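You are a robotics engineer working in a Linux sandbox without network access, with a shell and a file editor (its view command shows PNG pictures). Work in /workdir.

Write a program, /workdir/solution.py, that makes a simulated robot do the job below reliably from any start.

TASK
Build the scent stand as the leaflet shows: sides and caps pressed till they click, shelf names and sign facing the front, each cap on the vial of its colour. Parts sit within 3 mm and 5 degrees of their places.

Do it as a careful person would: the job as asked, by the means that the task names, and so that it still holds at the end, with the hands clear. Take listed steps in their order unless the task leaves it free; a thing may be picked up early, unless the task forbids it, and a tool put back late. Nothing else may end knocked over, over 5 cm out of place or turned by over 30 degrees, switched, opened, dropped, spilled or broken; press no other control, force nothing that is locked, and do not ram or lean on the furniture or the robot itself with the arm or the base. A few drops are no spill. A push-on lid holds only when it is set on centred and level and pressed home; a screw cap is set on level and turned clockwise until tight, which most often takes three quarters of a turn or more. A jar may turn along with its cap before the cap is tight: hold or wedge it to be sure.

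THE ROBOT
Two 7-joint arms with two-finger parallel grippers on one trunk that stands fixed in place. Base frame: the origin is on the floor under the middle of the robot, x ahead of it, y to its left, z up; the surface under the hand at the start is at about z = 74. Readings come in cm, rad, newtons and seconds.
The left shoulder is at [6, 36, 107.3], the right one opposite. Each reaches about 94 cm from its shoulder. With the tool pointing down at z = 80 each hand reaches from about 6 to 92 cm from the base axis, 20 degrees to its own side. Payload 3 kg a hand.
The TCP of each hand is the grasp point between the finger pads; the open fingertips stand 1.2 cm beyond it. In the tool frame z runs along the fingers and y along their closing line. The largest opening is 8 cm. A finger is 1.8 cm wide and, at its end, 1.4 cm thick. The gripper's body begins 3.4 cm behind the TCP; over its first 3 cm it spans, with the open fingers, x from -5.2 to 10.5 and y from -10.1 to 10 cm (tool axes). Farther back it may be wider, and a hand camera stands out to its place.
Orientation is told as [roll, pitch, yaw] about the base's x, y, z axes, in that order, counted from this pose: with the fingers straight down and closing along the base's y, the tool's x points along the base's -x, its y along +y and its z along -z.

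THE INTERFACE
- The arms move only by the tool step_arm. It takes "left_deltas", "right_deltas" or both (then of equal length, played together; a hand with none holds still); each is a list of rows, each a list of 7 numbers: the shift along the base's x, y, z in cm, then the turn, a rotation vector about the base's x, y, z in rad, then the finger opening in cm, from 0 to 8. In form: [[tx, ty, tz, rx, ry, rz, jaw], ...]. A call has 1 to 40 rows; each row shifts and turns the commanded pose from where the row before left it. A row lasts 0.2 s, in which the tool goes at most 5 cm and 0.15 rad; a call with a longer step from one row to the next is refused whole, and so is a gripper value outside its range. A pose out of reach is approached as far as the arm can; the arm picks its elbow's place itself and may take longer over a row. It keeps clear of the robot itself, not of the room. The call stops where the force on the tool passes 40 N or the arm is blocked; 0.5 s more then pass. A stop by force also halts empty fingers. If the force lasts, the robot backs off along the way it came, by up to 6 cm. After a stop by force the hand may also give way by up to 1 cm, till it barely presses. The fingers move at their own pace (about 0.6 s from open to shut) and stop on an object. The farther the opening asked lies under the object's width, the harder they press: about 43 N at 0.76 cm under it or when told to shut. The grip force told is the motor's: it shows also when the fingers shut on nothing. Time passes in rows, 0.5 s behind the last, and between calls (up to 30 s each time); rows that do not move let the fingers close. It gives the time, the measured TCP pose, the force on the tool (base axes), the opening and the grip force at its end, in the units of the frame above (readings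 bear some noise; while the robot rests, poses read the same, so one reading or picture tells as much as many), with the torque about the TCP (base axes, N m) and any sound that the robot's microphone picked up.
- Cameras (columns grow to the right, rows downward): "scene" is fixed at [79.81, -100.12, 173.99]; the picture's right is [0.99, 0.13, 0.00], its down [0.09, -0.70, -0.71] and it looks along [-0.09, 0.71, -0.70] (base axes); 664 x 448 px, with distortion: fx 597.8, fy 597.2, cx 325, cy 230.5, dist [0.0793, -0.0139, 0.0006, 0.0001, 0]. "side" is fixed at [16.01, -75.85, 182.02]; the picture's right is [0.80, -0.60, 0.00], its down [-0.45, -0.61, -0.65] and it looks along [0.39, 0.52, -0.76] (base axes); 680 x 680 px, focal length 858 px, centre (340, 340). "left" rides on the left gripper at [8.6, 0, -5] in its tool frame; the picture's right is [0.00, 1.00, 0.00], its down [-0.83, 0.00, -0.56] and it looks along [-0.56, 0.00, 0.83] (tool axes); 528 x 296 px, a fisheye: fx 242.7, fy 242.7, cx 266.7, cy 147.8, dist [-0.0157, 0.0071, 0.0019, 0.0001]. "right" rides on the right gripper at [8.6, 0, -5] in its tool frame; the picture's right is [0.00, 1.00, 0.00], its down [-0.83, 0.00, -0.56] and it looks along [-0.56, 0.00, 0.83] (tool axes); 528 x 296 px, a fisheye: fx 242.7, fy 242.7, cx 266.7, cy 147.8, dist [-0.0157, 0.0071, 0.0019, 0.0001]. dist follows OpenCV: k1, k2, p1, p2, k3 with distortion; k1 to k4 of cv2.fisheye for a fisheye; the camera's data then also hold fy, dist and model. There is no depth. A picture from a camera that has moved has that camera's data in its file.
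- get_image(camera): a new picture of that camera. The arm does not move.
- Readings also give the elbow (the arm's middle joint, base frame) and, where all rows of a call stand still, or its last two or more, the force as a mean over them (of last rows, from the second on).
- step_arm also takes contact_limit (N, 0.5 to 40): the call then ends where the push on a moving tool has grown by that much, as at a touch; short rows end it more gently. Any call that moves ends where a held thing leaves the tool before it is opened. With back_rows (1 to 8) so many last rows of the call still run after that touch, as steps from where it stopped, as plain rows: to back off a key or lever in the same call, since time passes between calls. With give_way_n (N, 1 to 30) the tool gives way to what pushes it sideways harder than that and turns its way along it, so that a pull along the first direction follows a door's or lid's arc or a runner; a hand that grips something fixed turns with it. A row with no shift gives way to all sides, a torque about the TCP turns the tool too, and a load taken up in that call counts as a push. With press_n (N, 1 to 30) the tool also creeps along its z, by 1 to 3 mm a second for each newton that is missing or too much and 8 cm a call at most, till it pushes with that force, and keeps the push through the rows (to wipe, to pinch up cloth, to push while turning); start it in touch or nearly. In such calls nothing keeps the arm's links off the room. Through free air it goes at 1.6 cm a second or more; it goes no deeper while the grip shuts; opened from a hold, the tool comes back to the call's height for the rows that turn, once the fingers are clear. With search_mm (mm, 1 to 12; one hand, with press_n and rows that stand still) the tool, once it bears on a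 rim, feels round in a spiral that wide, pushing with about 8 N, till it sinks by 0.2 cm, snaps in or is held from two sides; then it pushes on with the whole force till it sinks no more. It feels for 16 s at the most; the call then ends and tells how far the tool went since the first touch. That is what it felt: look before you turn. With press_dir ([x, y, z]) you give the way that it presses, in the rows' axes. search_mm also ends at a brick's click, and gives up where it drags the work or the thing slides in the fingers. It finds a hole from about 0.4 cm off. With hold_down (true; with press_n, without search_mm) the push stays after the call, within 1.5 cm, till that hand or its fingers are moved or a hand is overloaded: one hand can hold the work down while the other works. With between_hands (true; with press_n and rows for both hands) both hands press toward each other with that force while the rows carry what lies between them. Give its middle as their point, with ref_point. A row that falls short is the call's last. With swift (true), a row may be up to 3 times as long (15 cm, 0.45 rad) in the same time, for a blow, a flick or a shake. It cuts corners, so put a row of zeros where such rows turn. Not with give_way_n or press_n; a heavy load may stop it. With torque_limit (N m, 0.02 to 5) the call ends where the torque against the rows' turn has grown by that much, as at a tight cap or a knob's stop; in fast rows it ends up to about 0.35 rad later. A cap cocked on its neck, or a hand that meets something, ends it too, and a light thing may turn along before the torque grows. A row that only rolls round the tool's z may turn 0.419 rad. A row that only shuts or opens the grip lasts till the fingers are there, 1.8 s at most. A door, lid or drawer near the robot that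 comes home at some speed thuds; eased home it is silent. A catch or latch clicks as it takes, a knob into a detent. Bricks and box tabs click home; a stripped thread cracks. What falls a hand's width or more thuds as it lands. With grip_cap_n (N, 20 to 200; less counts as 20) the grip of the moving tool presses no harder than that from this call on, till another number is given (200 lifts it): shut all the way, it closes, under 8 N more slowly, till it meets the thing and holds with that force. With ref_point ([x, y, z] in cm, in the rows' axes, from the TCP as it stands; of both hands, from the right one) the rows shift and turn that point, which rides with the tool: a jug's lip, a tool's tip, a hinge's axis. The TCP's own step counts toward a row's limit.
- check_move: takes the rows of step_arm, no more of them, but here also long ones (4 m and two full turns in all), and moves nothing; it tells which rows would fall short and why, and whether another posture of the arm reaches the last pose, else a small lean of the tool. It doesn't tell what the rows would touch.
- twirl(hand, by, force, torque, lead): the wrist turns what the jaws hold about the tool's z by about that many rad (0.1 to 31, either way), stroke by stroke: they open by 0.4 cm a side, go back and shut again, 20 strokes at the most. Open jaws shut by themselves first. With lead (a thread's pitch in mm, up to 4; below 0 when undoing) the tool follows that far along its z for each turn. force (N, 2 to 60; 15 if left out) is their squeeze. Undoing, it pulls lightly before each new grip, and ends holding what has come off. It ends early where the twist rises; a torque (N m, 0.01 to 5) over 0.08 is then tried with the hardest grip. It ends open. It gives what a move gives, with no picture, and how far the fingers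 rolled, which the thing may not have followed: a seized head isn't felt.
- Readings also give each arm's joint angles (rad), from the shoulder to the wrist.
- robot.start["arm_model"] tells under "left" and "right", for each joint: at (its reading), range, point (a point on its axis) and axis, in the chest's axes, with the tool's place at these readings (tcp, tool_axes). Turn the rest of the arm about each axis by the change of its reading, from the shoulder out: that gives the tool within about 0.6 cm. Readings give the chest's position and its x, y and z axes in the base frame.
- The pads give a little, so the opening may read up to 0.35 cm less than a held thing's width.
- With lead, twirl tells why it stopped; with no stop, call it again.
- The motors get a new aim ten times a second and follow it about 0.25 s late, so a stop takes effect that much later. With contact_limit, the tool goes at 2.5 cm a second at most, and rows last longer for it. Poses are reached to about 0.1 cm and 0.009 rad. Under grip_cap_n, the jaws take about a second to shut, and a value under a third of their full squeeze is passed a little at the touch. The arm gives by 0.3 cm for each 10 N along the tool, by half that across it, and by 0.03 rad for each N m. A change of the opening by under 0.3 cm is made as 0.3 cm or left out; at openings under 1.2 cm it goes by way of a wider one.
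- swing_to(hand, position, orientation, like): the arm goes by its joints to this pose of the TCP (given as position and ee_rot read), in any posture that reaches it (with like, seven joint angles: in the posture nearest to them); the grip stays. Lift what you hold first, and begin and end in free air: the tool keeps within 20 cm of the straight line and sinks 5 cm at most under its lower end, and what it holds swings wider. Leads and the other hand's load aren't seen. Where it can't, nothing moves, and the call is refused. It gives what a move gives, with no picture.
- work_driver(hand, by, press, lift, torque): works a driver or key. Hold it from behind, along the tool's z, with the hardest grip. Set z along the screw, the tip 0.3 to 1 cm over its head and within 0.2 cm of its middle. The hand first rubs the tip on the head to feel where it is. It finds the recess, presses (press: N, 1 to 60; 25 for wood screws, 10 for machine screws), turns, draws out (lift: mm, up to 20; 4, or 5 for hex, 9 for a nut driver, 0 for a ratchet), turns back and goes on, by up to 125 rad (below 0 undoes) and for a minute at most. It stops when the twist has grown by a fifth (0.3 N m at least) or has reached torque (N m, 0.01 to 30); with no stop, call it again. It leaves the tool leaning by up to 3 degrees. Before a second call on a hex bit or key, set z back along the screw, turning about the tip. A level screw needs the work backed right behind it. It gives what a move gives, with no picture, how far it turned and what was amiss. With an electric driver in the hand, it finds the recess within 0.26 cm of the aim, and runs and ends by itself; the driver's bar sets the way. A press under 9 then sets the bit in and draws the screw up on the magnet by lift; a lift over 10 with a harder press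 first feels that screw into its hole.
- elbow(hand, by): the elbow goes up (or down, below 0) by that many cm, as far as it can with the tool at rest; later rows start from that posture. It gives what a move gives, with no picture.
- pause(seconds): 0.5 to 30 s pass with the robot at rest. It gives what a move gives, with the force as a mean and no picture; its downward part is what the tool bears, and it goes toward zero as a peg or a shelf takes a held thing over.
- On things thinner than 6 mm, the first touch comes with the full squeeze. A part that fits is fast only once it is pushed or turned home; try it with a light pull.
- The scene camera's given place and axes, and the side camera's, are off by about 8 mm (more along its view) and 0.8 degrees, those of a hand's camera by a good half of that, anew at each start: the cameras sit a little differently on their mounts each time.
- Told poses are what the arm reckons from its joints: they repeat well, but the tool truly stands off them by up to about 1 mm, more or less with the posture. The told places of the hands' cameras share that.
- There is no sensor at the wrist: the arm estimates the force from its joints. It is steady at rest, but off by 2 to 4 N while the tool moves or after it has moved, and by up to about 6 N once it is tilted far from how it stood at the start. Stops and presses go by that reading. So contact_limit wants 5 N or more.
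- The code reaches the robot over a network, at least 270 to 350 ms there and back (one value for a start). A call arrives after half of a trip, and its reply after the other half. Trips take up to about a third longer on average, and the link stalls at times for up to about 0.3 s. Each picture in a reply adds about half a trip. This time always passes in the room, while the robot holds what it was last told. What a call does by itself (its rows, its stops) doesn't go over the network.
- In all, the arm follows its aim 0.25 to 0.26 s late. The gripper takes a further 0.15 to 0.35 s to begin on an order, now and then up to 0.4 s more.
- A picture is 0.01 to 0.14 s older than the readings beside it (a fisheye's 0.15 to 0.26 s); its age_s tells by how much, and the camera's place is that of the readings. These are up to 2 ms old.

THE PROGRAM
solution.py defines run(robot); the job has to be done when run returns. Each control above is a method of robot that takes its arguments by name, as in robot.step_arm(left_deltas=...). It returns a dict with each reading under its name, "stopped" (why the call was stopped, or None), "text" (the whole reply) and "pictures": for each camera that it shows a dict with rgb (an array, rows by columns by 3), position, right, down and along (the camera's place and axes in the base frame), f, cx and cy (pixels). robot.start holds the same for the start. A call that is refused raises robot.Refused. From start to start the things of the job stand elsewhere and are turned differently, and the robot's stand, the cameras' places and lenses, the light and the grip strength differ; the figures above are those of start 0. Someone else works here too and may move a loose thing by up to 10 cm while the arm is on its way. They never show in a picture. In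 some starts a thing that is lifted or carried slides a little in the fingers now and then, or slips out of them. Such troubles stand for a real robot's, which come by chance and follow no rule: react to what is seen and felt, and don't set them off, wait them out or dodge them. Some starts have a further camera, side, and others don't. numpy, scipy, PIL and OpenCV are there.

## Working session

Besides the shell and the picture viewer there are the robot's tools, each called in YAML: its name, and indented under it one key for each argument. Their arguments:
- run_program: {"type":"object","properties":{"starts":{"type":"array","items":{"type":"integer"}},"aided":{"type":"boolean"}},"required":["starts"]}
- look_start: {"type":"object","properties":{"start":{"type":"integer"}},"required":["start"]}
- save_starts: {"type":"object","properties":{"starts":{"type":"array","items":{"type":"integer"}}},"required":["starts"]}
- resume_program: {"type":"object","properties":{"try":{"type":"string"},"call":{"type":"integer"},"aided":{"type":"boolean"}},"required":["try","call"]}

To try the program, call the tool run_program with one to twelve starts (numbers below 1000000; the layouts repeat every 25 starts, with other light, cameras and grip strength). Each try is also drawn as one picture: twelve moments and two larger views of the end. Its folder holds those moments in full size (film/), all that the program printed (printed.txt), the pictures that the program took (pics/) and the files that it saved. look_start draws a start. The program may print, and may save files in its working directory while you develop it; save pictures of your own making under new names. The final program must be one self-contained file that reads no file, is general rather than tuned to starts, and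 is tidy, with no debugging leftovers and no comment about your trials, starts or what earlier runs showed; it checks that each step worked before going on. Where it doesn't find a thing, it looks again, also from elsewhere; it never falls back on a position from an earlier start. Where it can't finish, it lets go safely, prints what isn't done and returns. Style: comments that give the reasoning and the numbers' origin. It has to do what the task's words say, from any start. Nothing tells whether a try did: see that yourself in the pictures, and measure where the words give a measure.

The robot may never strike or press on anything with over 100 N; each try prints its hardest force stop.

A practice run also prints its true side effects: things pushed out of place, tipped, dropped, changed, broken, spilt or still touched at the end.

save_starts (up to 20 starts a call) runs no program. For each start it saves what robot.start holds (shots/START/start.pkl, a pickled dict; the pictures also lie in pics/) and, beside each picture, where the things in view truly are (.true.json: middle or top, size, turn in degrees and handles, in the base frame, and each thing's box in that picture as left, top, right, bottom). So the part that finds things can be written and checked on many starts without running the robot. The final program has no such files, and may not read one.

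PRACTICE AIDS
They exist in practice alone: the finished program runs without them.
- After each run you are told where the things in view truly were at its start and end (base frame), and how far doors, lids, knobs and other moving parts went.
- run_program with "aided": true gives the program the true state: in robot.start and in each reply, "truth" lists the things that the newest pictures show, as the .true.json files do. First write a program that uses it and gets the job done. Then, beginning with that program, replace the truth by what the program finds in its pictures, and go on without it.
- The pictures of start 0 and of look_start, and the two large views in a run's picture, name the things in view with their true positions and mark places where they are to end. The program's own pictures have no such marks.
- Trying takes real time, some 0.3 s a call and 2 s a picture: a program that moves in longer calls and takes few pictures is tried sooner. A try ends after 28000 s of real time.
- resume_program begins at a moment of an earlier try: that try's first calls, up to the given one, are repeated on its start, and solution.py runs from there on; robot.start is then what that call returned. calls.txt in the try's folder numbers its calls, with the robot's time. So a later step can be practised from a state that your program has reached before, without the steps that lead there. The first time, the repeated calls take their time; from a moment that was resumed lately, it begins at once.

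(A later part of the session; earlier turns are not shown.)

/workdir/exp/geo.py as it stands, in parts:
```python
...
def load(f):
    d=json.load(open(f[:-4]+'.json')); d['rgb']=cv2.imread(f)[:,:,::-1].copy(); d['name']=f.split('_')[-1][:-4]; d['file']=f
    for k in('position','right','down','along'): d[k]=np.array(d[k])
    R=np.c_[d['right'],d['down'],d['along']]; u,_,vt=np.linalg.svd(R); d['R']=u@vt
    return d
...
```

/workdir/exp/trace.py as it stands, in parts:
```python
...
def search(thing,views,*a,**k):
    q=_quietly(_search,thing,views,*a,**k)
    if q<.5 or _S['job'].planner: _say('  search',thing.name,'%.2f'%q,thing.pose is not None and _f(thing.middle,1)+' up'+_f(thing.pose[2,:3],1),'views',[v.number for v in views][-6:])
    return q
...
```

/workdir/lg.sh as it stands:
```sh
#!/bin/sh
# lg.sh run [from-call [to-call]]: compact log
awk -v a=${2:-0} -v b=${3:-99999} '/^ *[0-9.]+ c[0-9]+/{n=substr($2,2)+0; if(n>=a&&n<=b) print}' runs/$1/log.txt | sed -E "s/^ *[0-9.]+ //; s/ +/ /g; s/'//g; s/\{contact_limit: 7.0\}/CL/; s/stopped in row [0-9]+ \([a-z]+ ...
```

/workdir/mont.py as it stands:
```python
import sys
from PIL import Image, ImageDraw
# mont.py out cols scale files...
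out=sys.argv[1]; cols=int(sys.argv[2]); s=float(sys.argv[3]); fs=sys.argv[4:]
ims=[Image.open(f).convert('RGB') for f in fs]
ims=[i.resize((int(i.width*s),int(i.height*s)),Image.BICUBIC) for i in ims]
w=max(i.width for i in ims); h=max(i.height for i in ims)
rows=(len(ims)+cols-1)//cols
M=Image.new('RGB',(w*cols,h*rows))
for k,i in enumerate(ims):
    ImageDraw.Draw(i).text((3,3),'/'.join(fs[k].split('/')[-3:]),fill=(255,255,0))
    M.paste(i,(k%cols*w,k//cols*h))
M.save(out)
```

run_program:
  starts: [1,2,4,7,10,12,13,14,15,16,17,18]

```text
start 1: the program ran to its end; ended at 1194 s after 473 calls; force stops 1, the hardest at 40 N; side effects: none; picture: runs/022_start1/film.png
truly, at the start (base frame, cm): stand board middle [70.0, -8.7, 74.9], turned -88.0 degrees; brown shelf middle [69.0, 18.7, 74.9], turned 4.0 degrees; orange vial middle [87.6, -35.9, 76.9], turned -21.0 degrees; blue vial middle [74.1, -27.8, 76.9], turned 8.0 degrees; pink shelf middle [87.3, -8.7, 74.9], turned -89.0 degrees; red vial middle [72.8, -41.1, 76.9], turned -14.0 degrees; purple vial middle [84.7, -45.0, 76.9], turned 16.0 degrees; cream shelf middle [78.9, 8.5, 74.9], turned -9.0 degrees; yellow vial middle [79.6, -38.8, 76.9], turned -11.0 degrees; green vial middle [85.7, -29.8, 76.9], turned 120.0 degrees; name board middle [72.0, -23.0, 76.1], turned -180.0 degrees; stepped side middle [78.4, 32.8, 82.5], turned -81.0 degrees; stepped side middle [79.4, 26.9, 82.5], turned -81.0 degrees; orange cap middle [51.8, -30.8, 74.9], turned -102.0 degrees; blue cap middle [56.3, -40.8, 74.9], turned -44.0 degrees; red cap middle [75.0, -33.2, 74.9], turned -61.0 degrees
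truly, at the end (base frame, cm): stand board middle [70.0, -8.6, 74.9], turned -87.0 degrees; brown shelf middle [64.0, -8.9, 78.5], turned -87.0 degrees; orange vial middle [63.8, -4.8, 81.3], turned -15.0 degrees; blue vial middle [64.1, -12.8, 81.3], turned -97.0 degrees; pink shelf middle [69.1, -8.6, 81.5], turned -87.0 degrees; red vial middle [68.9, -4.5, 84.3], turned 47.0 degrees; purple vial middle [69.3, -12.5, 84.3], turned 37.0 degrees; cream shelf middle [74.3, -8.4, 84.5], turned -87.0 degrees; yellow vial middle [74.2, -4.3, 87.3], turned -96.0 degrees; green vial middle [74.6, -12.3, 87.3], turned 150.0 degrees; name board middle [77.7, -8.2, 91.4], turned -87.0 degrees; stepped side middle [70.4, -17.1, 82.7], turned -87.0 degrees; stepped side middle [69.6, -0.1, 82.7], turned -87.0 degrees; orange cap middle [63.8, -4.8, 83.8], turned 50.0 degrees; blue cap middle [64.1, -12.8, 83.8], turned -16.0 degrees; red cap middle [68.9, -4.5, 86.8], turned 0.0 degrees

start 2: the program ran to its end; ended at 1209 s after 486 calls; force stops 0; side effects: none; picture: runs/022_start2/film.png
truly, at the start (base frame, cm): stand board middle [67.2, -3.0, 74.9], turned 161.0 degrees; brown shelf middle [71.6, 21.8, 74.9], turned -7.0 degrees; orange vial middle [86.9, -23.4, 76.9], turned -15.0 degrees; blue vial middle [72.1, -22.9, 76.9], turned 1.0 degrees; pink shelf middle [86.5, -5.2, 74.9], turned -90.0 degrees; red vial middle [80.8, -29.9, 76.9], turned 17.0 degrees; purple vial middle [91.9, -34.4, 76.9], turned 2.0 degrees; cream shelf middle [72.0, 13.3, 74.9], turned 0.0 degrees; yellow vial middle [74.5, -32.6, 76.9], turned -12.0 degrees; green vial middle [81.8, -24.7, 76.9], turned 3.0 degrees; name board middle [73.2, -18.8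, 76.1], turned 180.0 degrees; stepped side middle [62.5, 36.8, 82.5], turned -104.0 degrees; stepped side middle [61.1, 30.9, 82.5], turned -104.0 degrees; orange cap middle [52.7, -32.0, 74.9], turned -154.0 degrees; blue cap middle [72.4, -41.7, 74.9], turned 102.0 degrees; red cap middle [66.8, -25.7, 74.9], turned -79.0 degrees
truly, at the end (base frame, cm): stand board middle [67.2, -3.0, 74.9], turned 161.0 degrees; brown shelf middle [69.2, 2.8, 78.5], turned 161.0 degrees; orange vial middle [73.1, 1.5, 81.3], turned 174.0 degrees; blue vial middle [65.5, 4.2, 81.3], turned 128.0 degrees; pink shelf middle [67.5, -2.1, 81.5], turned 161.0 degrees; red vial middle [71.4, -3.4, 84.3], turned -140.0 degrees; purple vial middle [63.8, -0.8, 84.3], turned -90.0 degrees; cream shelf middle [65.9, -7.0, 84.5], turned 161.0 degrees; yellow vial middle [69.7, -8.3, 87.3], turned 133.0 degrees; green vial middle [62.2, -5.7, 87.3], turned 179.0 degrees; name board middle [64.8, -10.4, 91.4], turned 161.0 degrees; stepped side middle [59.1, -0.3, 82.7], turned 162.0 degrees; stepped side middle [75.2, -5.7, 82.7], turned 161.0 degrees; orange cap middle [73.1, 1.5, 83.8], turned 142.0 degrees; blue cap middle [65.5, 4.2, 83.8], turned 159.0 degrees; red cap middle [71.4, -3.4, 86.8], turned 25.0 degrees

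start 4: the program ran to its end; ended at 894 s after 386 calls; force stops 0; side effects: none; picture: runs/022_start4/film.png
truly, at the start (base frame, cm): stand board middle [54.4, 7.3, 74.9], turned -92.0 degrees; brown shelf middle [67.7, 32.0, 74.9], turned 0.0 degrees; orange vial middle [77.1, -11.6, 76.9], turned 7.0 degrees; blue vial middle [64.3, -13.0, 76.9], turned 17.0 degrees; pink shelf middle [72.8, 3.0, 74.9], turned -83.0 degrees; red vial middle [75.6, -20.4, 76.9], turned 160.0 degrees; purple vial middle [83.8, -14.7, 76.9], turned -29.0 degrees; cream shelf middle [67.7, 24.6, 74.9], turned -2.0 degrees; yellow vial middle [63.1, -24.4, 76.9], turned -21.0 degrees; green vial middle [64.7, -18.6, 76.9], turned 25.0 degrees; name board middle [52.4, -8.0, 76.1], turned -179.0 degrees; stepped side middle [68.1, 46.1, 82.5], turned -98.0 degrees; stepped side middle [67.2, 40.2, 82.5], turned -98.0 degrees; orange cap middle [45.9, -14.9, 74.9], turned -84.0 degrees; blue cap middle [51.5, -19.8, 74.9], turned -103.0 degrees; red cap middle [58.7, -13.8, 74.9], turned -72.0 degrees
truly, at the end (base frame, cm): stand board middle [54.4, 7.3, 74.9], turned -92.0 degrees; brown shelf middle [48.4, 7.5, 78.5], turned -92.0 degrees; orange vial middle [48.6, 11.5, 81.3], turned -87.0 degrees; blue vial middle [48.2, 3.5, 81.3], turned -54.0 degrees; pink shelf middle [53.6, 7.3, 81.5], turned -92.0 degrees; red vial middle [53.7, 11.2, 84.3], turned -173.0 degrees; purple vial middle [53.5, 3.4, 84.3], turned -71.0 degrees; cream shelf middle [58.7, 7.1, 84.5], turned -92.0 degrees; yellow vial middle [58.9, 11.0, 87.3], turned -126.0 degrees; green vial middle [58.5, 3.0, 87.3], turned -139.0 degrees; name board middle [62.2, 7.0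, 91.4], turned -92.0 degrees; stepped side middle [54.1, -1.2, 82.7], turned -92.0 degrees; stepped side middle [54.7, 15.8, 82.7], turned -92.0 degrees; orange cap middle [48.6, 11.5, 83.8], turned 10.0 degrees; blue cap middle [48.2, 3.5, 83.8], turned -134.0 degrees; red cap middle [53.7, 11.2, 86.8], turned -154.0 degrees

start 7: the program ran to its end; ended at 1391 s after 563 calls; force stops 2, the hardest at 40 N; side effects: none; picture: runs/022_start7/film.png
truly, at the start (base frame, cm): stand board middle [61.2, -8.7, 74.9], turned -95.0 degrees; brown shelf middle [58.2, 16.7, 74.9], turned -9.0 degrees; orange vial middle [74.2, -33.9, 76.9], turned -18.0 degrees; blue vial middle [65.2, -28.1, 76.9], turned 5.0 degrees; pink shelf middle [76.5, -8.1, 74.9], turned -89.0 degrees; red vial middle [64.5, -43.2, 76.9], turned 0.0 degrees; purple vial middle [81.3, -33.0, 76.9], turned -16.0 degrees; cream shelf middle [63.6, 7.8, 74.9], turned 3.0 degrees; yellow vial middle [66.9, -36.2, 76.9], turned 9.0 degrees; green vial middle [71.0, -28.0, 76.9], turned 72.0 degrees; name board middle [62.0, -23.0, 76.1], turned -180.0 degrees; stepped side middle [71.5, 31.0, 82.5], turned -88.0 degrees; stepped side middle [71.6, 25.0, 82.5], turned -88.0 degrees; orange cap middle [40.7, -27.8, 74.9], turned -64.0 degrees; blue cap middle [56.6, -43.0, 74.9], turned -77.0 degrees; red cap middle [56.9, -27.2, 74.9], turned 11.0 degrees
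truly, at the end (base frame, cm): stand board middle [61.2, -8.7, 74.9], turned -95.0 degrees; brown shelf middle [55.1, -8.2, 78.5], turned -95.0 degrees; orange vial middle [55.4, -4.2, 81.3], turned -80.0 degrees; blue vial middle [54.8, -12.1, 81.3], turned -61.0 degrees; pink shelf middle [60.3, -8.5, 81.5], turned -95.0 degrees; red vial middle [60.6, -4.5, 84.3], turned -158.0 degrees; purple vial middle [60.0, -12.5, 84.3], turned -97.0 degrees; cream shelf middle [65.5, -9.0, 84.5], turned -95.0 degrees; yellow vial middle [65.9, -5.0, 87.3], turned -152.0 degrees; green vial middle [65.3, -13.0, 87.3], turned -3.0 degrees; name board middle [68.9, -9.3, 91.4], turned -95.0 degrees; stepped side middle [60.5, -17.2, 82.7], turned -94.0 degrees; stepped side middle [61.8, -0.2, 82.7], turned -95.0 degrees; orange cap middle [55.4, -4.2, 83.8], turned 26.0 degrees; blue cap middle [54.8, -12.1, 83.8], turned -37.0 degrees; red cap middle [60.6, -4.5, 86.8], turned -106.0 degrees

start 10: the program ran to its end; ended at 938 s after 404 calls; force stops 0; side effects: none; picture: runs/022_start10/film.png
truly, at the start (base frame, cm): stand board middle [67.0, -8.3, 74.9], turned -94.0 degrees; brown shelf middle [67.0, 16.0, 74.9], turned 2.0 degrees; orange vial middle [80.1, -36.1, 76.9], turned 15.0 degrees; blue vial middle [74.8, -28.7, 76.9], turned 16.0 degrees; pink shelf middle [84.2, -7.6, 74.9], turned -87.0 degrees; red vial middle [72.3, -40.3, 76.9], turned 13.0 degrees; purple vial middle [72.5, -47.7, 76.9], turned 103.0 degrees; cream shelf middle [71.9, 9.1, 74.9], turned 0.0 degrees; yellow vial middle [73.7, -35.1, 76.9], turned 6.0 degrees; green vial middle [85.8, -31.8, 76.9], turned -6.0 degrees; name board middle [77.2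, -24.0, 76.1], turned -179.0 degrees; stepped side middle [71.6, 31.5, 82.5], turned -127.0 degrees; stepped side middle [68.0, 26.7, 82.5], turned -127.0 degrees; orange cap middle [51.3, -31.5, 74.9], turned -77.0 degrees; blue cap middle [65.8, -43.7, 74.9], turned -103.0 degrees; red cap middle [56.4, -23.3, 74.9], turned -93.0 degrees
truly, at the end (base frame, cm): stand board middle [66.9, -8.2, 74.9], turned -95.0 degrees; brown shelf middle [60.9, -7.6, 78.5], turned -95.0 degrees; orange vial middle [61.2, -3.6, 81.3], turned -106.0 degrees; blue vial middle [60.6, -11.6, 81.3], turned -102.0 degrees; pink shelf middle [66.1, -8.2, 81.5], turned -95.0 degrees; red vial middle [66.5, -4.1, 84.3], turned 62.0 degrees; purple vial middle [65.8, -12.1, 84.3], turned 163.0 degrees; cream shelf middle [71.2, -8.7, 84.5], turned -95.0 degrees; yellow vial middle [71.6, -4.7, 87.3], turned -101.0 degrees; green vial middle [70.9, -12.6, 87.3], turned -62.0 degrees; name board middle [74.6, -9.0, 91.4], turned -95.0 degrees; stepped side middle [66.2, -16.7, 82.7], turned -95.0 degrees; stepped side middle [67.7, 0.3, 82.7], turned -95.0 degrees; orange cap middle [61.2, -3.6, 83.8], turned 94.0 degrees; blue cap middle [60.6, -11.6, 83.8], turned -72.0 degrees; red cap middle [66.5, -4.1, 86.8], turned 133.0 degrees

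start 12: the program ran to its end; ended at 1303 s after 543 calls; force stops 0; side effects: none; picture: runs/022_start12/film.png
truly, at the start (base frame, cm): stand board middle [53.4, -7.6, 74.9], turned 12.0 degrees; brown shelf middle [66.1, 15.5, 74.9], turned -5.0 degrees; orange vial middle [83.1, -33.5, 76.9], turned 1.0 degrees; blue vial middle [69.8, -29.2, 76.9], turned 9.0 degrees; pink shelf middle [76.7, -9.1, 74.9], turned -96.0 degrees; red vial middle [69.5, -42.0, 76.9], turned -22.0 degrees; purple vial middle [77.2, -43.1, 76.9], turned -17.0 degrees; cream shelf middle [70.7, 8.1, 74.9], turned 0.0 degrees; yellow vial middle [77.4, -36.2, 76.9], turned 9.0 degrees; green vial middle [76.4, -30.0, 76.9], turned -12.0 degrees; name board middle [67.0, -23.0, 76.1], turned 180.0 degrees; stepped side middle [75.3, 31.1, 82.5], turned -121.0 degrees; stepped side middle [72.3, 26.0, 82.5], turned -121.0 degrees; orange cap middle [49.1, -26.0, 74.9], turned -91.0 degrees; blue cap middle [62.7, -42.7, 74.9], turned -106.0 degrees; red cap middle [63.7, -28.4, 74.9], turned -84.0 degrees
truly, at the end (base frame, cm): stand board middle [53.4, -7.6, 74.9], turned 12.0 degrees; brown shelf middle [54.7, -13.6, 78.5], turned 12.0 degrees; orange vial middle [50.7, -14.4, 81.3], turned 107.0 degrees; blue vial middle [58.6, -12.7, 81.3], turned 96.0 degrees; pink shelf middle [53.6, -8.5, 81.5], turned 12.0 degrees; red vial middle [49.7, -9.4, 84.3], turned -42.0 degrees; purple vial middle [57.6, -7.7, 84.3], turned 171.0 degrees; cream shelf middle [52.6, -3.3, 84.5], turned 12.0 degrees; yellow vial middle [48.6, -4.0, 87.3], turned 55.0 degrees; green vial middle [56.5, -2.4, 87.3], turned -14.0 degrees; name board middle [51.8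, 0.1, 91.4], turned 12.0 degrees; stepped side middle [61.7, -5.9, 82.7], turned 12.0 degrees; stepped side middle [45.0, -9.3, 82.7], turned 12.0 degrees; orange cap middle [50.7, -14.4, 83.8], turned -111.0 degrees; blue cap middle [58.6, -12.7, 83.8], turned -133.0 degrees; red cap middle [49.7, -9.4, 86.8], turned 28.0 degrees

start 13: the program ran to its end; ended at 1348 s after 543 calls; force stops 0; side effects: none; picture: runs/022_start13/film.png
truly, at the start (base frame, cm): stand board middle [68.7, 1.0, 74.9], turned -89.0 degrees; brown shelf middle [62.6, 26.9, 74.9], turned -4.0 degrees; orange vial middle [85.6, -23.4, 76.9], turned -5.0 degrees; blue vial middle [79.6, -24.0, 76.9], turned 107.0 degrees; pink shelf middle [86.0, 1.2, 74.9], turned -100.0 degrees; red vial middle [75.8, -33.9, 76.9], turned -6.0 degrees; purple vial middle [67.9, -38.1, 76.9], turned 86.0 degrees; cream shelf middle [75.0, 17.3, 74.9], turned 3.0 degrees; yellow vial middle [73.2, -26.9, 76.9], turned -4.0 degrees; green vial middle [73.9, -21.9, 76.9], turned -12.0 degrees; name board middle [73.4, -13.5, 76.1], turned 180.0 degrees; stepped side middle [59.0, 41.2, 82.5], turned -84.0 degrees; stepped side middle [59.7, 35.2, 82.5], turned -84.0 degrees; orange cap middle [52.0, -10.6, 74.9], turned -174.0 degrees; blue cap middle [62.0, -24.8, 74.9], turned -116.0 degrees; red cap middle [67.6, -20.3, 74.9], turned -76.0 degrees
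truly, at the end (base frame, cm): stand board middle [68.7, 0.8, 74.9], turned -89.0 degrees; brown shelf middle [62.7, 0.7, 78.5], turned -89.0 degrees; orange vial middle [62.7, 4.6, 81.3], turned -21.0 degrees; blue vial middle [62.8, -3.3, 81.3], turned -68.0 degrees; pink shelf middle [67.9, 0.8, 81.5], turned -89.0 degrees; red vial middle [68.0, 4.8, 84.3], turned 63.0 degrees; purple vial middle [68.0, -3.2, 84.3], turned 146.0 degrees; cream shelf middle [73.0, 0.8, 84.5], turned -90.0 degrees; yellow vial middle [73.1, 4.9, 87.3], turned -112.0 degrees; green vial middle [73.1, -3.1, 87.3], turned -106.0 degrees; name board middle [76.5, 0.9, 91.4], turned -89.0 degrees; stepped side middle [68.8, -7.7, 82.7], turned -89.0 degrees; stepped side middle [68.6, 9.3, 82.7], turned -89.0 degrees; orange cap middle [62.7, 4.6, 83.8], turned -57.0 degrees; blue cap middle [62.8, -3.3, 83.8], turned -109.0 degrees; red cap middle [68.0, 4.8, 86.8], turned 154.0 degrees

start 14: the program ran to its end; ended at 984 s after 415 calls; force stops 0; side effects: none; picture: runs/022_start14/film.png
truly, at the start (base frame, cm): stand board middle [62.7, -3.0, 74.9], turned -92.0 degrees; brown shelf middle [63.9, 21.2, 74.9], turned -4.0 degrees; orange vial middle [81.5, -27.9, 76.9], turned 27.0 degrees; blue vial middle [67.3, -24.5, 76.9], turned 7.0 degrees; pink shelf middle [78.9, -2.1, 74.9], turned -92.0 degrees; red vial middle [79.3, -36.7, 76.9], turned -24.0 degrees; purple vial middle [71.2, -41.1, 76.9], turned -60.0 degrees; cream shelf middle [67.0, 13.3, 74.9], turned 0.0 degrees; yellow vial middle [68.6, -31.3, 76.9], turned -2.0 degrees; green vial middle [74.3, -28.4, 76.9], turned 6.0 degrees; name board middle [70.4, -19.5, 76.1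], turned -179.0 degrees; stepped side middle [57.9, 37.2, 82.5], turned -60.0 degrees; stepped side middle [60.8, 31.9, 82.5], turned -60.0 degrees; orange cap middle [49.0, -25.7, 74.9], turned -107.0 degrees; blue cap middle [51.3, -35.1, 74.9], turned -120.0 degrees; red cap middle [61.7, -24.1, 74.9], turned -90.0 degrees
truly, at the end (base frame, cm): stand board middle [62.7, -2.9, 74.9], turned -92.0 degrees; brown shelf middle [56.7, -2.8, 78.5], turned -92.0 degrees; orange vial middle [56.9, 1.2, 81.3], turned 0.0 degrees; blue vial middle [56.5, -6.7, 81.3], turned 61.0 degrees; pink shelf middle [61.9, -2.9, 81.5], turned -92.0 degrees; red vial middle [61.9, 1.2, 84.3], turned 29.0 degrees; purple vial middle [61.8, -6.9, 84.3], turned -8.0 degrees; cream shelf middle [67.1, -3.1, 84.5], turned -92.0 degrees; yellow vial middle [67.3, 0.8, 87.3], turned -115.0 degrees; green vial middle [67.0, -7.1, 87.3], turned -91.0 degrees; name board middle [70.6, -3.3, 91.4], turned -92.0 degrees; stepped side middle [62.5, -11.4, 82.7], turned -92.0 degrees; stepped side middle [63.0, 5.5, 82.7], turned -92.0 degrees; orange cap middle [56.9, 1.2, 83.8], turned 115.0 degrees; blue cap middle [56.5, -6.7, 83.8], turned 58.0 degrees; red cap middle [61.9, 1.2, 86.8], turned -152.0 degrees

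start 15: the program ran to its end; ended at 2231 s after 840 calls; force stops 0; side effects: none; picture: runs/022_start15/film.png
truly, at the start (base frame, cm): stand board middle [68.3, -2.8, 74.9], turned -88.0 degrees; brown shelf middle [60.3, 21.7, 74.9], turned -5.0 degrees; orange vial middle [79.3, -30.1, 76.9], turned -31.0 degrees; blue vial middle [68.3, -25.5, 76.9], turned -6.0 degrees; pink shelf middle [83.0, -7.3, 74.9], turned 91.0 degrees; red vial middle [67.0, -38.7, 76.9], turned -3.0 degrees; purple vial middle [82.1, -37.2, 76.9], turned 35.0 degrees; cream shelf middle [68.2, 13.3, 74.9], turned 4.0 degrees; yellow vial middle [68.6, -33.5, 76.9], turned 0.0 degrees; green vial middle [82.2, -23.5, 76.9], turned -125.0 degrees; name board middle [67.4, -17.4, 76.1], turned 177.0 degrees; stepped side middle [56.1, 36.8, 82.5], turned -99.0 degrees; stepped side middle [55.1, 30.9, 82.5], turned -99.0 degrees; orange cap middle [47.6, -22.2, 74.9], turned -76.0 degrees; blue cap middle [72.6, -38.8, 74.9], turned -88.0 degrees; red cap middle [73.3, -22.3, 74.9], turned 107.0 degrees
truly, at the end (base frame, cm): stand board middle [68.3, -2.8, 74.9], turned -88.0 degrees; brown shelf middle [62.3, -3.0, 78.5], turned -88.0 degrees; orange vial middle [62.2, 1.0, 81.3], turned -14.0 degrees; blue vial middle [62.4, -7.0, 81.3], turned 61.0 degrees; pink shelf middle [67.4, -2.7, 81.5], turned -88.0 degrees; red vial middle [67.4, 1.3, 84.3], turned -109.0 degrees; purple vial middle [67.6, -6.8, 84.3], turned 20.0 degrees; cream shelf middle [72.7, -2.7, 84.5], turned -88.0 degrees; yellow vial middle [72.6, 1.3, 87.3], turned -162.0 degrees; green vial middle [72.9, -6.7, 87.3], turned -169.0 degrees; name board middle [76.1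, -2.4, 91.4], turned -88.0 degrees; stepped side middle [68.6, -11.3, 82.7], turned -88.0 degrees; stepped side middle [68.0, 5.7, 82.7], turned -88.0 degrees; orange cap middle [62.2, 1.0, 83.8], turned 0.0 degrees; blue cap middle [62.4, -7.0, 83.8], turned -124.0 degrees; red cap middle [67.4, 1.3, 86.8], turned 20.0 degrees

start 16: the program ran to its end; ended at 1055 s after 438 calls; force stops 0; side effects: none; picture: runs/022_start16/film.png
truly, at the start (base frame, cm): stand board middle [61.3, 1.5, 74.9], turned -85.0 degrees; brown shelf middle [58.2, 27.6, 74.9], turned -2.0 degrees; orange vial middle [77.1, -20.1, 76.9], turned 23.0 degrees; blue vial middle [63.3, -18.8, 76.9], turned -13.0 degrees; pink shelf middle [76.3, 2.0, 74.9], turned -90.0 degrees; red vial middle [74.0, -26.0, 76.9], turned -6.0 degrees; purple vial middle [70.1, -31.1, 76.9], turned 16.0 degrees; cream shelf middle [65.4, 19.4, 74.9], turned 7.0 degrees; yellow vial middle [68.0, -25.9, 76.9], turned -5.0 degrees; green vial middle [70.9, -18.0, 76.9], turned -47.0 degrees; name board middle [62.0, -13.0, 76.1], turned -180.0 degrees; stepped side middle [74.2, 42.7, 82.5], turned -125.0 degrees; stepped side middle [70.7, 37.8, 82.5], turned -125.0 degrees; orange cap middle [44.4, -12.7, 74.9], turned -65.0 degrees; blue cap middle [48.3, -21.6, 74.9], turned -78.0 degrees; red cap middle [57.5, -19.3, 74.9], turned -94.0 degrees
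truly, at the end (base frame, cm): stand board middle [61.3, 1.4, 74.9], turned -85.0 degrees; brown shelf middle [55.2, 0.8, 78.5], turned -85.0 degrees; orange vial middle [54.8, 4.9, 81.3], turned -32.0 degrees; blue vial middle [55.5, -3.2, 81.3], turned -71.0 degrees; pink shelf middle [60.5, 1.4, 81.5], turned -85.0 degrees; red vial middle [60.2, 5.4, 84.3], turned -2.0 degrees; purple vial middle [60.9, -2.6, 84.3], turned -161.0 degrees; cream shelf middle [65.6, 1.8, 84.5], turned -85.0 degrees; yellow vial middle [65.3, 5.7, 87.3], turned -152.0 degrees; green vial middle [66.0, -2.2, 87.3], turned 157.0 degrees; name board middle [69.1, 2.2, 91.4], turned -84.0 degrees; stepped side middle [62.0, -7.0, 82.7], turned -85.0 degrees; stepped side middle [60.5, 9.9, 82.7], turned -85.0 degrees; orange cap middle [54.8, 4.9, 83.8], turned -46.0 degrees; blue cap middle [55.5, -3.2, 83.8], turned 31.0 degrees; red cap middle [60.2, 5.4, 86.8], turned -132.0 degrees

start 17: the program ran to its end; ended at 955 s after 400 calls; force stops 0; side effects: none; picture: runs/022_start17/film.png
truly, at the start (base frame, cm): stand board middle [66.8, 2.4, 74.9], turned -90.0 degrees; brown shelf middle [69.1, 26.0, 74.9], turned 3.0 degrees; orange vial middle [82.1, -21.0, 76.9], turned 18.0 degrees; blue vial middle [69.8, -20.0, 76.9], turned -26.0 degrees; pink shelf middle [81.3, 2.0, 74.9], turned -90.0 degrees; red vial middle [68.0, -30.5, 76.9], turned 19.0 degrees; purple vial middle [75.9, -24.6, 76.9], turned 33.0 degrees; cream shelf middle [65.7, 17.8, 74.9], turned -2.0 degrees; yellow vial middle [69.6, -25.3, 76.9], turned -9.0 degrees; green vial middle [76.2, -18.7, 76.9], turned -13.0 degrees; name board middle [67.0, -13.0, 76.1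], turned -180.0 degrees; stepped side middle [76.6, 42.2, 82.5], turned -124.0 degrees; stepped side middle [73.3, 37.2, 82.5], turned -124.0 degrees; orange cap middle [54.2, -23.9, 74.9], turned 174.0 degrees; blue cap middle [70.4, -35.9, 74.9], turned -83.0 degrees; red cap middle [51.0, -6.6, 74.9], turned -69.0 degrees
truly, at the end (base frame, cm): stand board middle [66.7, 2.4, 74.9], turned -89.0 degrees; brown shelf middle [60.6, 2.3, 78.5], turned -89.0 degrees; orange vial middle [60.5, 6.2, 81.3], turned -57.0 degrees; blue vial middle [60.6, -1.8, 81.3], turned 38.0 degrees; pink shelf middle [65.9, 2.4, 81.5], turned -89.0 degrees; red vial middle [65.9, 6.4, 84.3], turned -114.0 degrees; purple vial middle [66.0, -1.7, 84.3], turned -17.0 degrees; cream shelf middle [71.1, 2.4, 84.5], turned -89.0 degrees; yellow vial middle [71.1, 6.4, 87.3], turned -99.0 degrees; green vial middle [71.2, -1.5, 87.3], turned -73.0 degrees; name board middle [74.5, 2.5, 91.4], turned -89.0 degrees; stepped side middle [66.8, -6.1, 82.7], turned -89.0 degrees; stepped side middle [66.6, 10.9, 82.7], turned -89.0 degrees; orange cap middle [60.5, 6.2, 83.8], turned 33.0 degrees; blue cap middle [60.6, -1.8, 83.8], turned 12.0 degrees; red cap middle [65.9, 6.4, 86.8], turned -123.0 degrees

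start 18: the program ran to its end; ended at 1292 s after 541 calls; force stops 0; side effects: none; picture: runs/022_start18/film.png
truly, at the start (base frame, cm): stand board middle [61.3, -7.9, 74.9], turned -91.0 degrees; brown shelf middle [67.8, 14.9, 74.9], turned -1.0 degrees; orange vial middle [74.2, -35.5, 76.9], turned 3.0 degrees; blue vial middle [64.9, -30.5, 76.9], turned -1.0 degrees; pink shelf middle [75.8, -11.5, 74.9], turned -87.0 degrees; red vial middle [76.3, -29.9, 76.9], turned -2.0 degrees; purple vial middle [69.5, -40.5, 76.9], turned -16.0 degrees; cream shelf middle [62.0, 8.3, 74.9], turned 0.0 degrees; yellow vial middle [60.6, -39.9, 76.9], turned 4.0 degrees; green vial middle [70.3, -27.7, 76.9], turned 23.0 degrees; name board middle [54.1, -23.5, 76.1], turned 178.0 degrees; stepped side middle [63.1, 30.4, 82.5], turned -102.0 degrees; stepped side middle [61.9, 24.5, 82.5], turned -102.0 degrees; orange cap middle [46.9, -38.5, 74.9], turned -76.0 degrees; blue cap middle [45.1, -31.7, 74.9], turned 32.0 degrees; red cap middle [56.1, -28.1, 74.9], turned -99.0 degrees
truly, at the end (base frame, cm): stand board middle [61.3, -8.0, 74.9], turned -91.0 degrees; brown shelf middle [55.2, -8.0, 78.5], turned -91.0 degrees; orange vial middle [55.3, -4.0, 81.3], turned -16.0 degrees; blue vial middle [55.2, -12.0, 81.3], turned -45.0 degrees; pink shelf middle [60.4, -8.0, 81.5], turned -91.0 degrees; red vial middle [60.5, -4.0, 84.3], turned -32.0 degrees; purple vial middle [60.4, -12.0, 84.3], turned -51.0 degrees; cream shelf middle [65.6, -8.1, 84.5], turned -91.0 degrees; yellow vial middle [65.8, -4.1, 87.3], turned -140.0 degrees; green vial middle [65.6, -12.1, 87.3], turned -123.0 degrees; name board middle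 [69.1, -8.1, 91.4], turned -90.0 degrees; stepped side middle [61.2, -16.5, 82.7], turned -91.0 degrees; stepped side middle [61.4, 0.5, 82.7], turned -91.0 degrees; orange cap middle [55.3, -4.0, 83.8], turned -178.0 degrees; blue cap middle [55.2, -12.0, 83.8], turned 102.0 degrees; red cap middle [60.5, -4.0, 86.8], turned 129.0 degrees
```

```bash
cd /workdir && cp -r src exp/src_022 && cat > sumry.sh <<'E'
#!/bin/sh
for d in runs/$1_start*; do echo "== ${d#runs/} snaps $(grep -c 'heard: .*snap' $d/log.txt) thuds $(grep -c 'heard: .*thud' $d/log.txt) pushes $(grep -c ' push_home ' $d/log.txt | tr -d '\n') stagings $(grep -cE 'c[0-9]+ set_down' $d/log.txt) handovers $(grep -cE 'c[0-9]+ hand_over' $d/log.txt) $(grep -oE 'real [0-9]+ s mounted [0-9]+' $d/log.txt)"; grep -E "!!|REFUSED|Error|F passed|40 N" $d/log.txt | sed -E 's/^ *[0-9.]+ /   /; s/ +/ /g' | cut -c1-${W:-130}; done
E
chmod +x sumry.sh; ./sumry.sh 022
```

```text
== 022_start1 snaps 8 thuds 1 pushes 0 stagings 6 handovers 1 real 1388 s mounted 18
 c42 r [86.86 -8.81 76.72] F [-0.6 -1.4 3.2] open 4.76 stopped in row 4 (right hand): F passed its limit at 40 N (the readings are
 c143 !! set_down the cream shelf slipped out of the fingers
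 c175 !! set_down the cream shelf slipped out of the fingers
== 022_start10 snaps 8 thuds 0 pushes 1 stagings 2 handovers 0 real 1196 s mounted 18
 c91 !! insert the right side did not go in
== 022_start12 snaps 8 thuds 0 pushes 0 stagings 6 handovers 1 real 1448 s mounted 18
 c79 !! set_down the right side slipped out of the fingers
 c160 !! insert the pink shelf slipped out of the fingers
 c202 !! insert the cream shelf slipped out of the fingers
 c323 !! insert the yellow vial has shifted in the fingers
 c469 !! insert the green cap slipped out of the fingers
== 022_start13 snaps 8 thuds 1 pushes 1 stagings 4 handovers 0 real 1454 s mounted 18
 c46 !! set_down the pink shelf slipped out of the fingers
 c136 !! take the brown shelf is not where it was
 c160 !! take the brown shelf slipped out of the fingers
 c185 !! insert the brown shelf slipped out of the fingers
 c267 !! insert the sign slipped out of the fingers
== 022_start14 snaps 8 thuds 0 pushes 2 stagings 2 handovers 0 real 1207 s mounted 18
 c120 !! take the pink shelf is not where it was
== 022_start15 snaps 8 thuds 0 pushes 1 stagings 6 handovers 1 real 2029 s mounted 18
 c61 !! set_down the sign slipped out of the fingers
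 c102 !! seek the sign is not to be found
 c135 !! seek the sign is not to be found
 c168 !! seek the sign is not to be found
 c265 !! take the right side has slid in the fingers
 c312 !! seek the right side is not to be found
 c361 !! take the right side is not where it was
 c404 !! take the right side has slid in the fingers
 c591 !! insert the sign slipped out of the fingers
== 022_start16 snaps 8 thuds 0 pushes 1 stagings 2 handovers 0 real 1235 s mounted 18
 c149 !! take the fingers missed the cream shelf
 c192 !! take the sign has slid in the fingers
== 022_start17 snaps 8 thuds 0 pushes 0 stagings 3 handovers 0 real 1192 s mounted 18
== 022_start18 snaps 8 thuds 2 pushes 2 stagings 5 handovers 1 real 1448 s mounted 18
 c176 !! take the cream shelf slipped out of the fingers
 c344 !! insert the orange cap slipped out of the fingers
 c445 !! insert the red cap slipped out of the fingers
== 022_start2 snaps 8 thuds 0 pushes 2 stagings 4 handovers 0 real 1377 s mounted 18
 c281 !! take the right arm stopped in row 3 (right hand): the arm was blocked (forearm on something outside); the commanded pose 
 c377 !! take the fingers missed the blue cap
== 022_start4 snaps 8 thuds 1 pushes 2 stagings 0 handovers 0 real 1183 s mounted 18
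 c344 !! insert the green cap slipped out of the fingers
== 022_start7 snaps 8 thuds 0 pushes 1 stagings 2 handovers 0 real 1557 s mounted 18
 c45 !! take the sign slipped out of the fingers
 c83 !! seek the sign is not to be found
 c210 !! insert the brown shelf does not sit in its place
 c233 l {'contact_limit': 7.0} [55.01 -8.22 79.56] F [-2.4 -0.4 -1.8] open 4.77 stopped in row 4 (left hand): F passed its limit a
 c235 !! take the brown shelf has slid in the fingers
 c276 !! take the cream shelf slipped out of the fingers
 c300 l [63.71 7.66 76.76] F [-1.0 -1.4 2.4] open 4.74 stopped in row 4 (left hand): F passed its limit at 40 N (the readings are 
```

```bash
cd /workdir && W=160; export W; ./lg.sh 022_start1 36 44; echo; ./lg.sh 022_start7 295 302;  echo; ./lg.sh 022_start7 200 260 | grep -v relax; echo; ./lg.sh 022_start10 82 92
```

```text
c36 marks {board: [19.2, -8.0], brown shelf: [3.7, -.4], pink shelf: [9.5, 0], cream shelf: [5.8, -.3], sign: [3.9, -.5]}
c36 [[-.031 -.333 -.473 .005 -.003 .006], [-.120 .262 1.066 -.006 0 .002]]
c36 {board: [70.0 -8.7]-88, rack: [78.9 29.8]-81, left side: [79.4 26.9]-81, right side: [78.4 32.8]-81, brown shelf: [69.0 18.7]4, pink shelf: [87.2 -8.7]-89, 
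c36 take pink shelf right .14 h1 l24 > h180 l24 grip[0 -.3 2.4][48 -2 74]
c39 fit 39 pink shelf [-.09 0 .03] [.1 0 -.2] s.67/.57 n283
c41 r CL [86.78 -8.79 76.34] F [.2 -1.9 2.6] open 6.61 
c42 r [86.86 -8.81 76.72] F [-.6 -1.4 3.2] open 4.76 stopped in row 4 (right hand): F passed its limit at 40 N (the readings are from after the stop)
c44 held 44 pink shelf [0 .00 0] [0 .0 0] s.67
c44 set_down right .14 h1 l24 > h180 l24 grip[0 -.3 2.4][48 -2 74]

c297 fit 297 cream shelf [.01 .09 -.05] [.1 0 -.1] s.88/.71 n256
c299 l CL [63.62 7.68 76.41] F [-1.2 -2.2 2.1] open 6.6 
c300 l [63.71 7.66 76.76] F [-1.0 -1.4 2.4] open 4.74 stopped in row 4 (left hand): F passed its limit at 40 N (the readings are from after the stop)
c302 held 302 cream shelf [-.24 0 -.22] [-.4 -2.5 -.3] s.72
c302 set_down left .80 h93 l-28 > h-0 l-28 grip[0 .4 2.4][30 -2 74]

c201 held 201 brown shelf [0 0 0] [0 0 0] s.67
c201 insert right 1.00 h171 l-5 > h85 l-5 grip[0 0 1.4][55 -8 78]
c203 held 203 brown shelf [0 0 0] [0 .0 0] s.68
c203 fit 203 board+ [-.06 .10 -.03] [0 0 -.2] s.88/.88 n188
c205 r CL [55.08 -8.05 79.60] F [.1 .6 1.2] open 4.79 TOUCH
c206 r {P8, gw2} [55.09 -8.05 79.60] F [-1.1 -.9 7.9] open 4.79 
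c207 r [55.07 -8.06 79.60] F [0 1.0 1.0] open 6.08 
c210 fit 210 board+ [-.03 .10 .10] [-.1 0 .0] s.63/.57 n364
c210 fit 210 brown shelf [-.02 .10 .43] [-2.6 -.1 -.2] s.82/.78 n150
c210 !! insert the brown shelf does not sit in its place
c210 recover
c213 review 
c223 fit 223 board+ [.03 -.16 -.12] [0 -.1 0] s.68/.62 n2080
c223 seek brown shelf 
c223 search brown shelf .70 [55.0 -8.2 78.9] up[0 0 1.0] views [215, 218, 220, 223]
c225 checks green cap .89/.06, purple cap .88/.06, red cap .63/.05, sign .89/.12, cream shelf .68/.12, pink shelf .90/.14
c225 marks {brown shelf: [.0, .0, -.2, .0, 1.7, .0, -1.9, 0]}
c225 take brown shelf left 1.00 h-95 l-2 > h-95 l-5 grip[0 .0 1.4][55 -8 78]
c227 fit 227 brown shelf [.02 -.06 .09] [0 .0 0] s.67/.46 n145
c229 l CL [55.03 -8.24 79.52] F [-1.9 -.7 .1] open 6.1 
c230 l [55.04 -8.23 79.54] F [-1.6 -.5 0] open 4.77 
c232 held 232 brown shelf [-.07 .01 .50] [-.2 2.8 -.1] s.61
c233 l CL [55.01 -8.22 79.56] F [-2.4 -.4 -1.8] open 4.77 stopped in row 4 (left hand): F passed its limit at 40 N (the readings are from after the stop)
c234 l [55.01 -8.21 79.56] F [-2.5 -.5 -.9] open 6.07 
c235 !! take the brown shelf has slid in the fingers
c235 recover
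c238 review 
c248 fit 248 board+ [.03 -.02 -.01] [0 -.1 0] s.69/.63 n2082
c248 seek brown shelf 
c248 search brown shelf .67 [55.0 -8.2 78.5] up[0 0 1.0] views [240, 243, 245, 248]
c250 checks green cap .89/.06, purple cap .90/.04, red cap .80/.08, sign .90/.10, cream shelf .67/.09, pink shelf .89/.12
c250 marks {brown shelf: [.0, .0, .0, .0, 1.7, .0, -1.7, 0]}
c250 take pink shelf right .60 h1 l0 > h-5 l-0 grip[0 .0 2.2][60 -9 81]
c253 fit 253 pink shelf [.05 .09 .22] [0 -.1 0] s.75/.67 n281
c255 r CL [76.52 -8.05 76.19] F [-.5 .4 .8] open 6.58 
c256 r [76.52 -8.06 76.19] F [-.4 .6 .8] open 5.32 
c258 held 258 pink shelf [0 0 .00] [0 0 0] s.76
c258 insert right .60 h1 l0 > h-5 l-0 grip[0 .0 2.2][60 -9 81]
c260 held 260 pink shelf [0 .00 0] [0 0 0] s.66
c260 fit 260 board+ [0 .13 0] [0 .0 .1] s.74/.70 n326

c82 l CL [69.68 33.04 79.41] F [-.2 1.0 1.8] open 2.49 
c83 l [69.67 33.06 79.42] F [-.3 1.1 1.6] open 1.2 
c85 held 85 right side [0 .00 0] [0 0 0] s.74
c85 insert left 1.00 h-37 l10 > h-5 l10 grip[0 -2.4 3.8][66 -17 76]
c87 held 87 right side [0 .00 0] [0 .0 0] s.73
c87 fit 87 board+ [.02 -.13 -.08] [0 0 .3] s.84/.79 n377
c89 l CL [63.94 -16.50 80.82] F [-.6 -.5 2.5] open 1.12 TOUCH
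c90 l {P8, gw2} [63.97 -16.51 80.81] F [-.9 -.3 7.6] open 1.12 
c91 l {P10, search_mm: 4} [63.85 -16.36 80.78] F [-6.2 -4.3 7.0] open 1.12 went since the first touch: [-.12, .15, -.01]
c91 !! insert the right side did not go in
c91 recover
c92 l relax [63.86 -16.35 80.83] F [-1.1 -2.1 -1.3] open 1.12 
```

```bash
cd /workdir && ls runs/022_start10/*.jpg | head -20 | tr '\n' ' '; python mont.py v/m.png 2 0.75 runs/022_start10/held085.jpg runs/022_start10/held087.jpg; W=150 ./lg.sh 022_start10 92 135 | grep -v relax | cut -c1-140
```

```text
runs/022_start10/fit039.jpg runs/022_start10/fit051.jpg runs/022_start10/fit054.jpg runs/022_start10/fit061.jpg runs/022_start10/fit069.jpg runs/022_start10/fit072.jpg runs/022_start10/fit080.jpg runs/022_start10/fit087.jpg runs/022_start10/fit103.jpg runs/022_start10/fit111.jpg runs/022_start10/fit113.jpg runs/022_start10/fit120.jpg runs/022_start10/fit128.jpg runs/022_start10/fit130.jpg runs/022_start10/fit137.jpg runs/022_start10/fit144.jpg runs/022_start10/fit146.jpg runs/022_start10/fit153.jpg runs/022_start10/fit160.jpg runs/022_start10/fit162.jpg c95 review 
c103 fit 103 board+ [-.23 -.14 .06] [-.1 -.1 -.3] s.90/.86 n1533
c103 checks green cap .90/.08, purple cap .89/.08, red cap .89/.09, orange cap .83/.07, yellow vial .74/.02, blue vial .52/.06, sign .72/.10
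c103 put_away 
c103 set_down left .80 h0 l-0 > h-90 l10 grip[0 -2.5 4.1][52 -8 75]
c106 held 106 right side [.35 .02 1.03] [0 .5 .2] s.63
c108 l CL [52.58 -5.25 80.23] F [-.3 -.8 .2] open 1.12 TOUCH
c109 l [52.56 -5.19 80.27] F [.1 -1.2 1.3] open 2.52 
c111 fit 111 right side [.08 .13 -.02] [0 .0 -.1] s.90/.82 n156
c111 take right side left .80 h-90 l25 > h-5 l25 grip[0 2.7 6.8][66 -17 76]
c113 fit 113 right side [.06 .01 0] [0 0 -.1] s.81/.60 n129
c115 l CL [52.57 -10.07 81.85] F [.2 -.1 -.2] open 2.52 
c116 l [52.60 -10.05 81.84] F [.4 -.2 -.2] open 1.2 
c118 held 118 right side [0 0 0] [0 0 0] s.69
c118 insert left .80 h-90 l25 > h-5 l25 grip[0 2.7 6.8][66 -17 76]
c120 held 120 right side [0 0 0] [0 0 0] s.77
c120 fit 120 board+ [.11 .27 -.02] [0 .1 -.3] s.88/.77 n211
c122 l CL [68.98 -16.78 83.41] F [1.3 0 1.9] open 1.2 TOUCH
c123 l {P8, gw2} [68.93 -16.81 82.73] F [-.6 -1.8 5.2] open 1.2 
c124 l {P30, gw2} [68.87 -16.86 82.62] F [.5 -2.7 29.1] open 1.2 heard: snap
c125 l [68.87 -16.85 82.61] F [-.3 -1.3 0] open 2.49 
c128 fit 128 board+ [-.08 -.05 .01] [.1 0 -.1] s.86/.85 n345
c128 fit 128 right side [0 -.06 -.01] [.2 1.1 -.1] s.79/.45 n124
c128 take brown shelf left 1.00 h-88 l-4 > h175 l-4 grip[0 -.1 2.2][61 -8 78]
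c130 fit 130 brown shelf [0 -.08 -.01] [.1 0 0] s.78/.71 n281
c132 l CL [66.92 15.96 76.18] F [.6 .6 2.4] open 6.5 
c133 l [66.92 16.00 76.21] F [-.2 0 1.0] open 5.32 
c135 held 135 brown shelf [0 .00 0] [0 0 0] s.69
c135 insert left 1.00 h-88 l-4 > h175 l-4 grip[0 -.1 2.2][61 -8 78]
```

View /workdir/v/m.png

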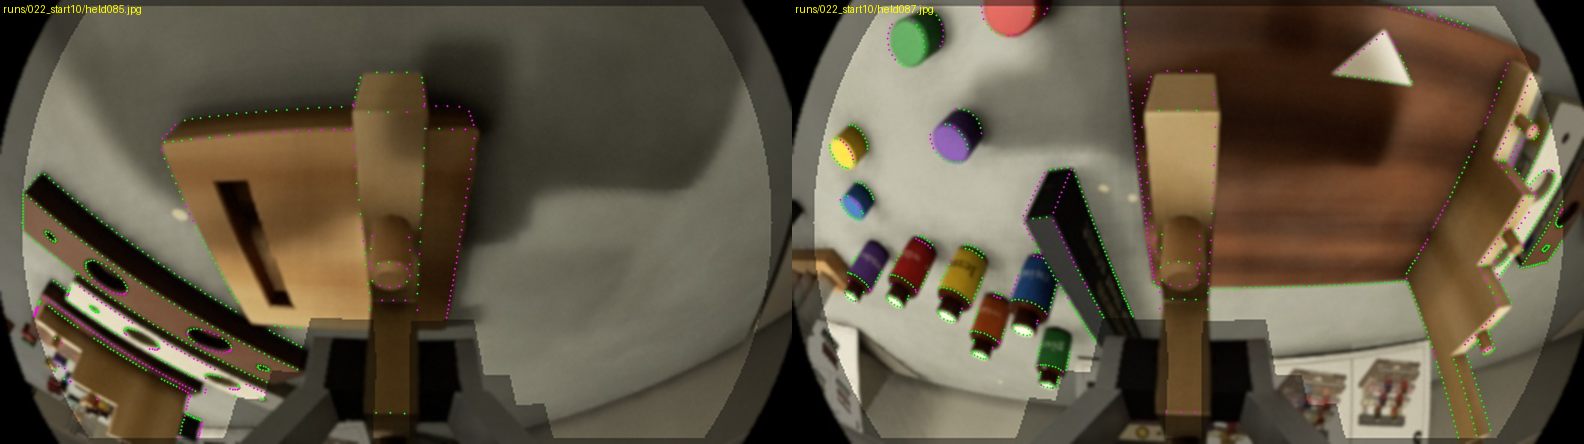

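```bash
cd /workdir && cat > exp/t_slides.py <<'E'
import glob,re,sys,pickle,numpy as np
n=0
for d in sorted(sum([glob.glob(f'runs/{r}_start*') for r in sys.argv[1:]],[])):
    L=pickle.load(open(d+'/looks.pkl','rb'))['looks']; first=None
    for line in open(d+'/log.txt'):
        if re.search(r'c\d+ take ',line): first=None
        m=re.search(r'held (\d+) (.*?) \[(.*?)\] \[(.*?)\] s(.*)',line)
        if m:
            k=int(m[1]); o=L[k]['opening']; sl=np.array(m[3].split(),float); tw=np.array(m[4].split(),float); n+=1
            if first is None: first=o
            if abs(o-first)>.035 or np.abs(sl).max()>.05 or float(m[5])<.5: print(d[5:],k,m[2],'open %.2f>%.2f'%(first,o),sl,tw,m[5])
print(n)
E
python exp/t_slides.py 022
```

```text
022_start1 211 cream shelf open 4.79>4.76 [0.04 0.06 0.48] [-0.6  0.2  0.1] 0.76
022_start1 237 cream shelf open 4.79>4.79 [-0.01  0.05  0.37] [-0.6  0.1  0.1] 0.74
022_start10 106 right side open 1.20>1.12 [0.35 0.02 1.03] [-0.   0.5  0.2] 0.63
022_start12 321 yellow vial open 2.94>2.94 [ 0. -0. -0.] [-0.  0.  0.] 0.18
022_start12 337 yellow vial open 2.94>1.76 [-0.05 -0.01  0.17] [ 0.2  6.7 -0. ] 0.52
022_start12 498 green cap open 2.62>2.58 [-0. -0. -0.] [-0. -0.  0.] 0.88
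022_start13 333 orange vial open 2.90>2.90 [ 0.03  0.01 -0.23] [-0.2  4.4  0. ] 0.61
022_start13 415 green vial open 2.90>2.90 [ 0. -0. -0.] [ 0. -0. -0.] 0.45
022_start15 262 right side open 1.15>1.15 [-0.08  0.02  0.15] [0.1 3.4 0.2] 0.87
022_start15 387 right side open 1.78>1.78 [-0.57  0.01  0.33] [ 0.7  0.5 -0. ] 0.89
022_start15 389 right side open 1.78>1.78 [-0.58  0.    0.45] [-0.6 -3.2  0.9] 0.82
022_start15 401 right side open 1.15>1.15 [-1.14  0.01  1.34] [ 0.1 -0.   0.3] 0.82
022_start15 565 sign open 4.14>1.81 [0. 0. 0.] [ 0.  0. -0.] 1.00
022_start16 189 sign open 1.80>1.80 [ 0.02  0.01 -0.51] [ 0.  -3.8  0.5] 0.92
022_start16 297 yellow vial open 2.88>2.88 [ 0. -0. -0.] [-0.  0. -0.] 0.45
022_start16 299 yellow vial open 2.88>2.88 [ 0. -0. -0.] [ 0. -0. -0.] 0.43
022_start16 315 green vial open 2.88>2.88 [-0. -0. -0.] [ 0. -0. -0.] 0.47
022_start18 61 left side open 1.20>1.20 [-0.03  0.02  0.1 ] [-0.2  1.8 -0.2] 0.84
022_start18 162 cream shelf open 5.63>5.63 [-0.07  0.02 -0.06] [ 0.2 -2.4  1.3] 0.62
022_start18 376 orange cap open 2.56>2.56 [ 0.09  0.01 -0.25] [-0.1  7.8  0.1] 0.69
022_start18 385 orange cap open 2.56>2.62 [-0. -0.  0.] [-0. -0. -0.] 0.88
022_start2 343 green vial open 2.89>2.89 [ 0. -0.  0.] [-0. -0. -0.] 0.48
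022_start4 127 cream shelf open 4.78>4.78 [0.02 0.04 0.43] [-0.4 -1.   0.1] 0.74
022_start7 232 brown shelf open 4.77>4.77 [-0.07  0.01  0.5 ] [-0.2  2.8 -0.1] 0.61
022_start7 302 cream shelf open 4.74>4.74 [-0.24  0.   -0.22] [-0.4 -2.5 -0.3] 0.72
022_start7 304 cream shelf open 4.74>4.74 [-0.37 -0.01  0.15] [-0.1 -3.7 -0.2] 0.82
022_start7 415 yellow vial open 2.88>2.88 [-0.    0.   -0.02] [-0.1 10.9  0. ] 0.49
523
```

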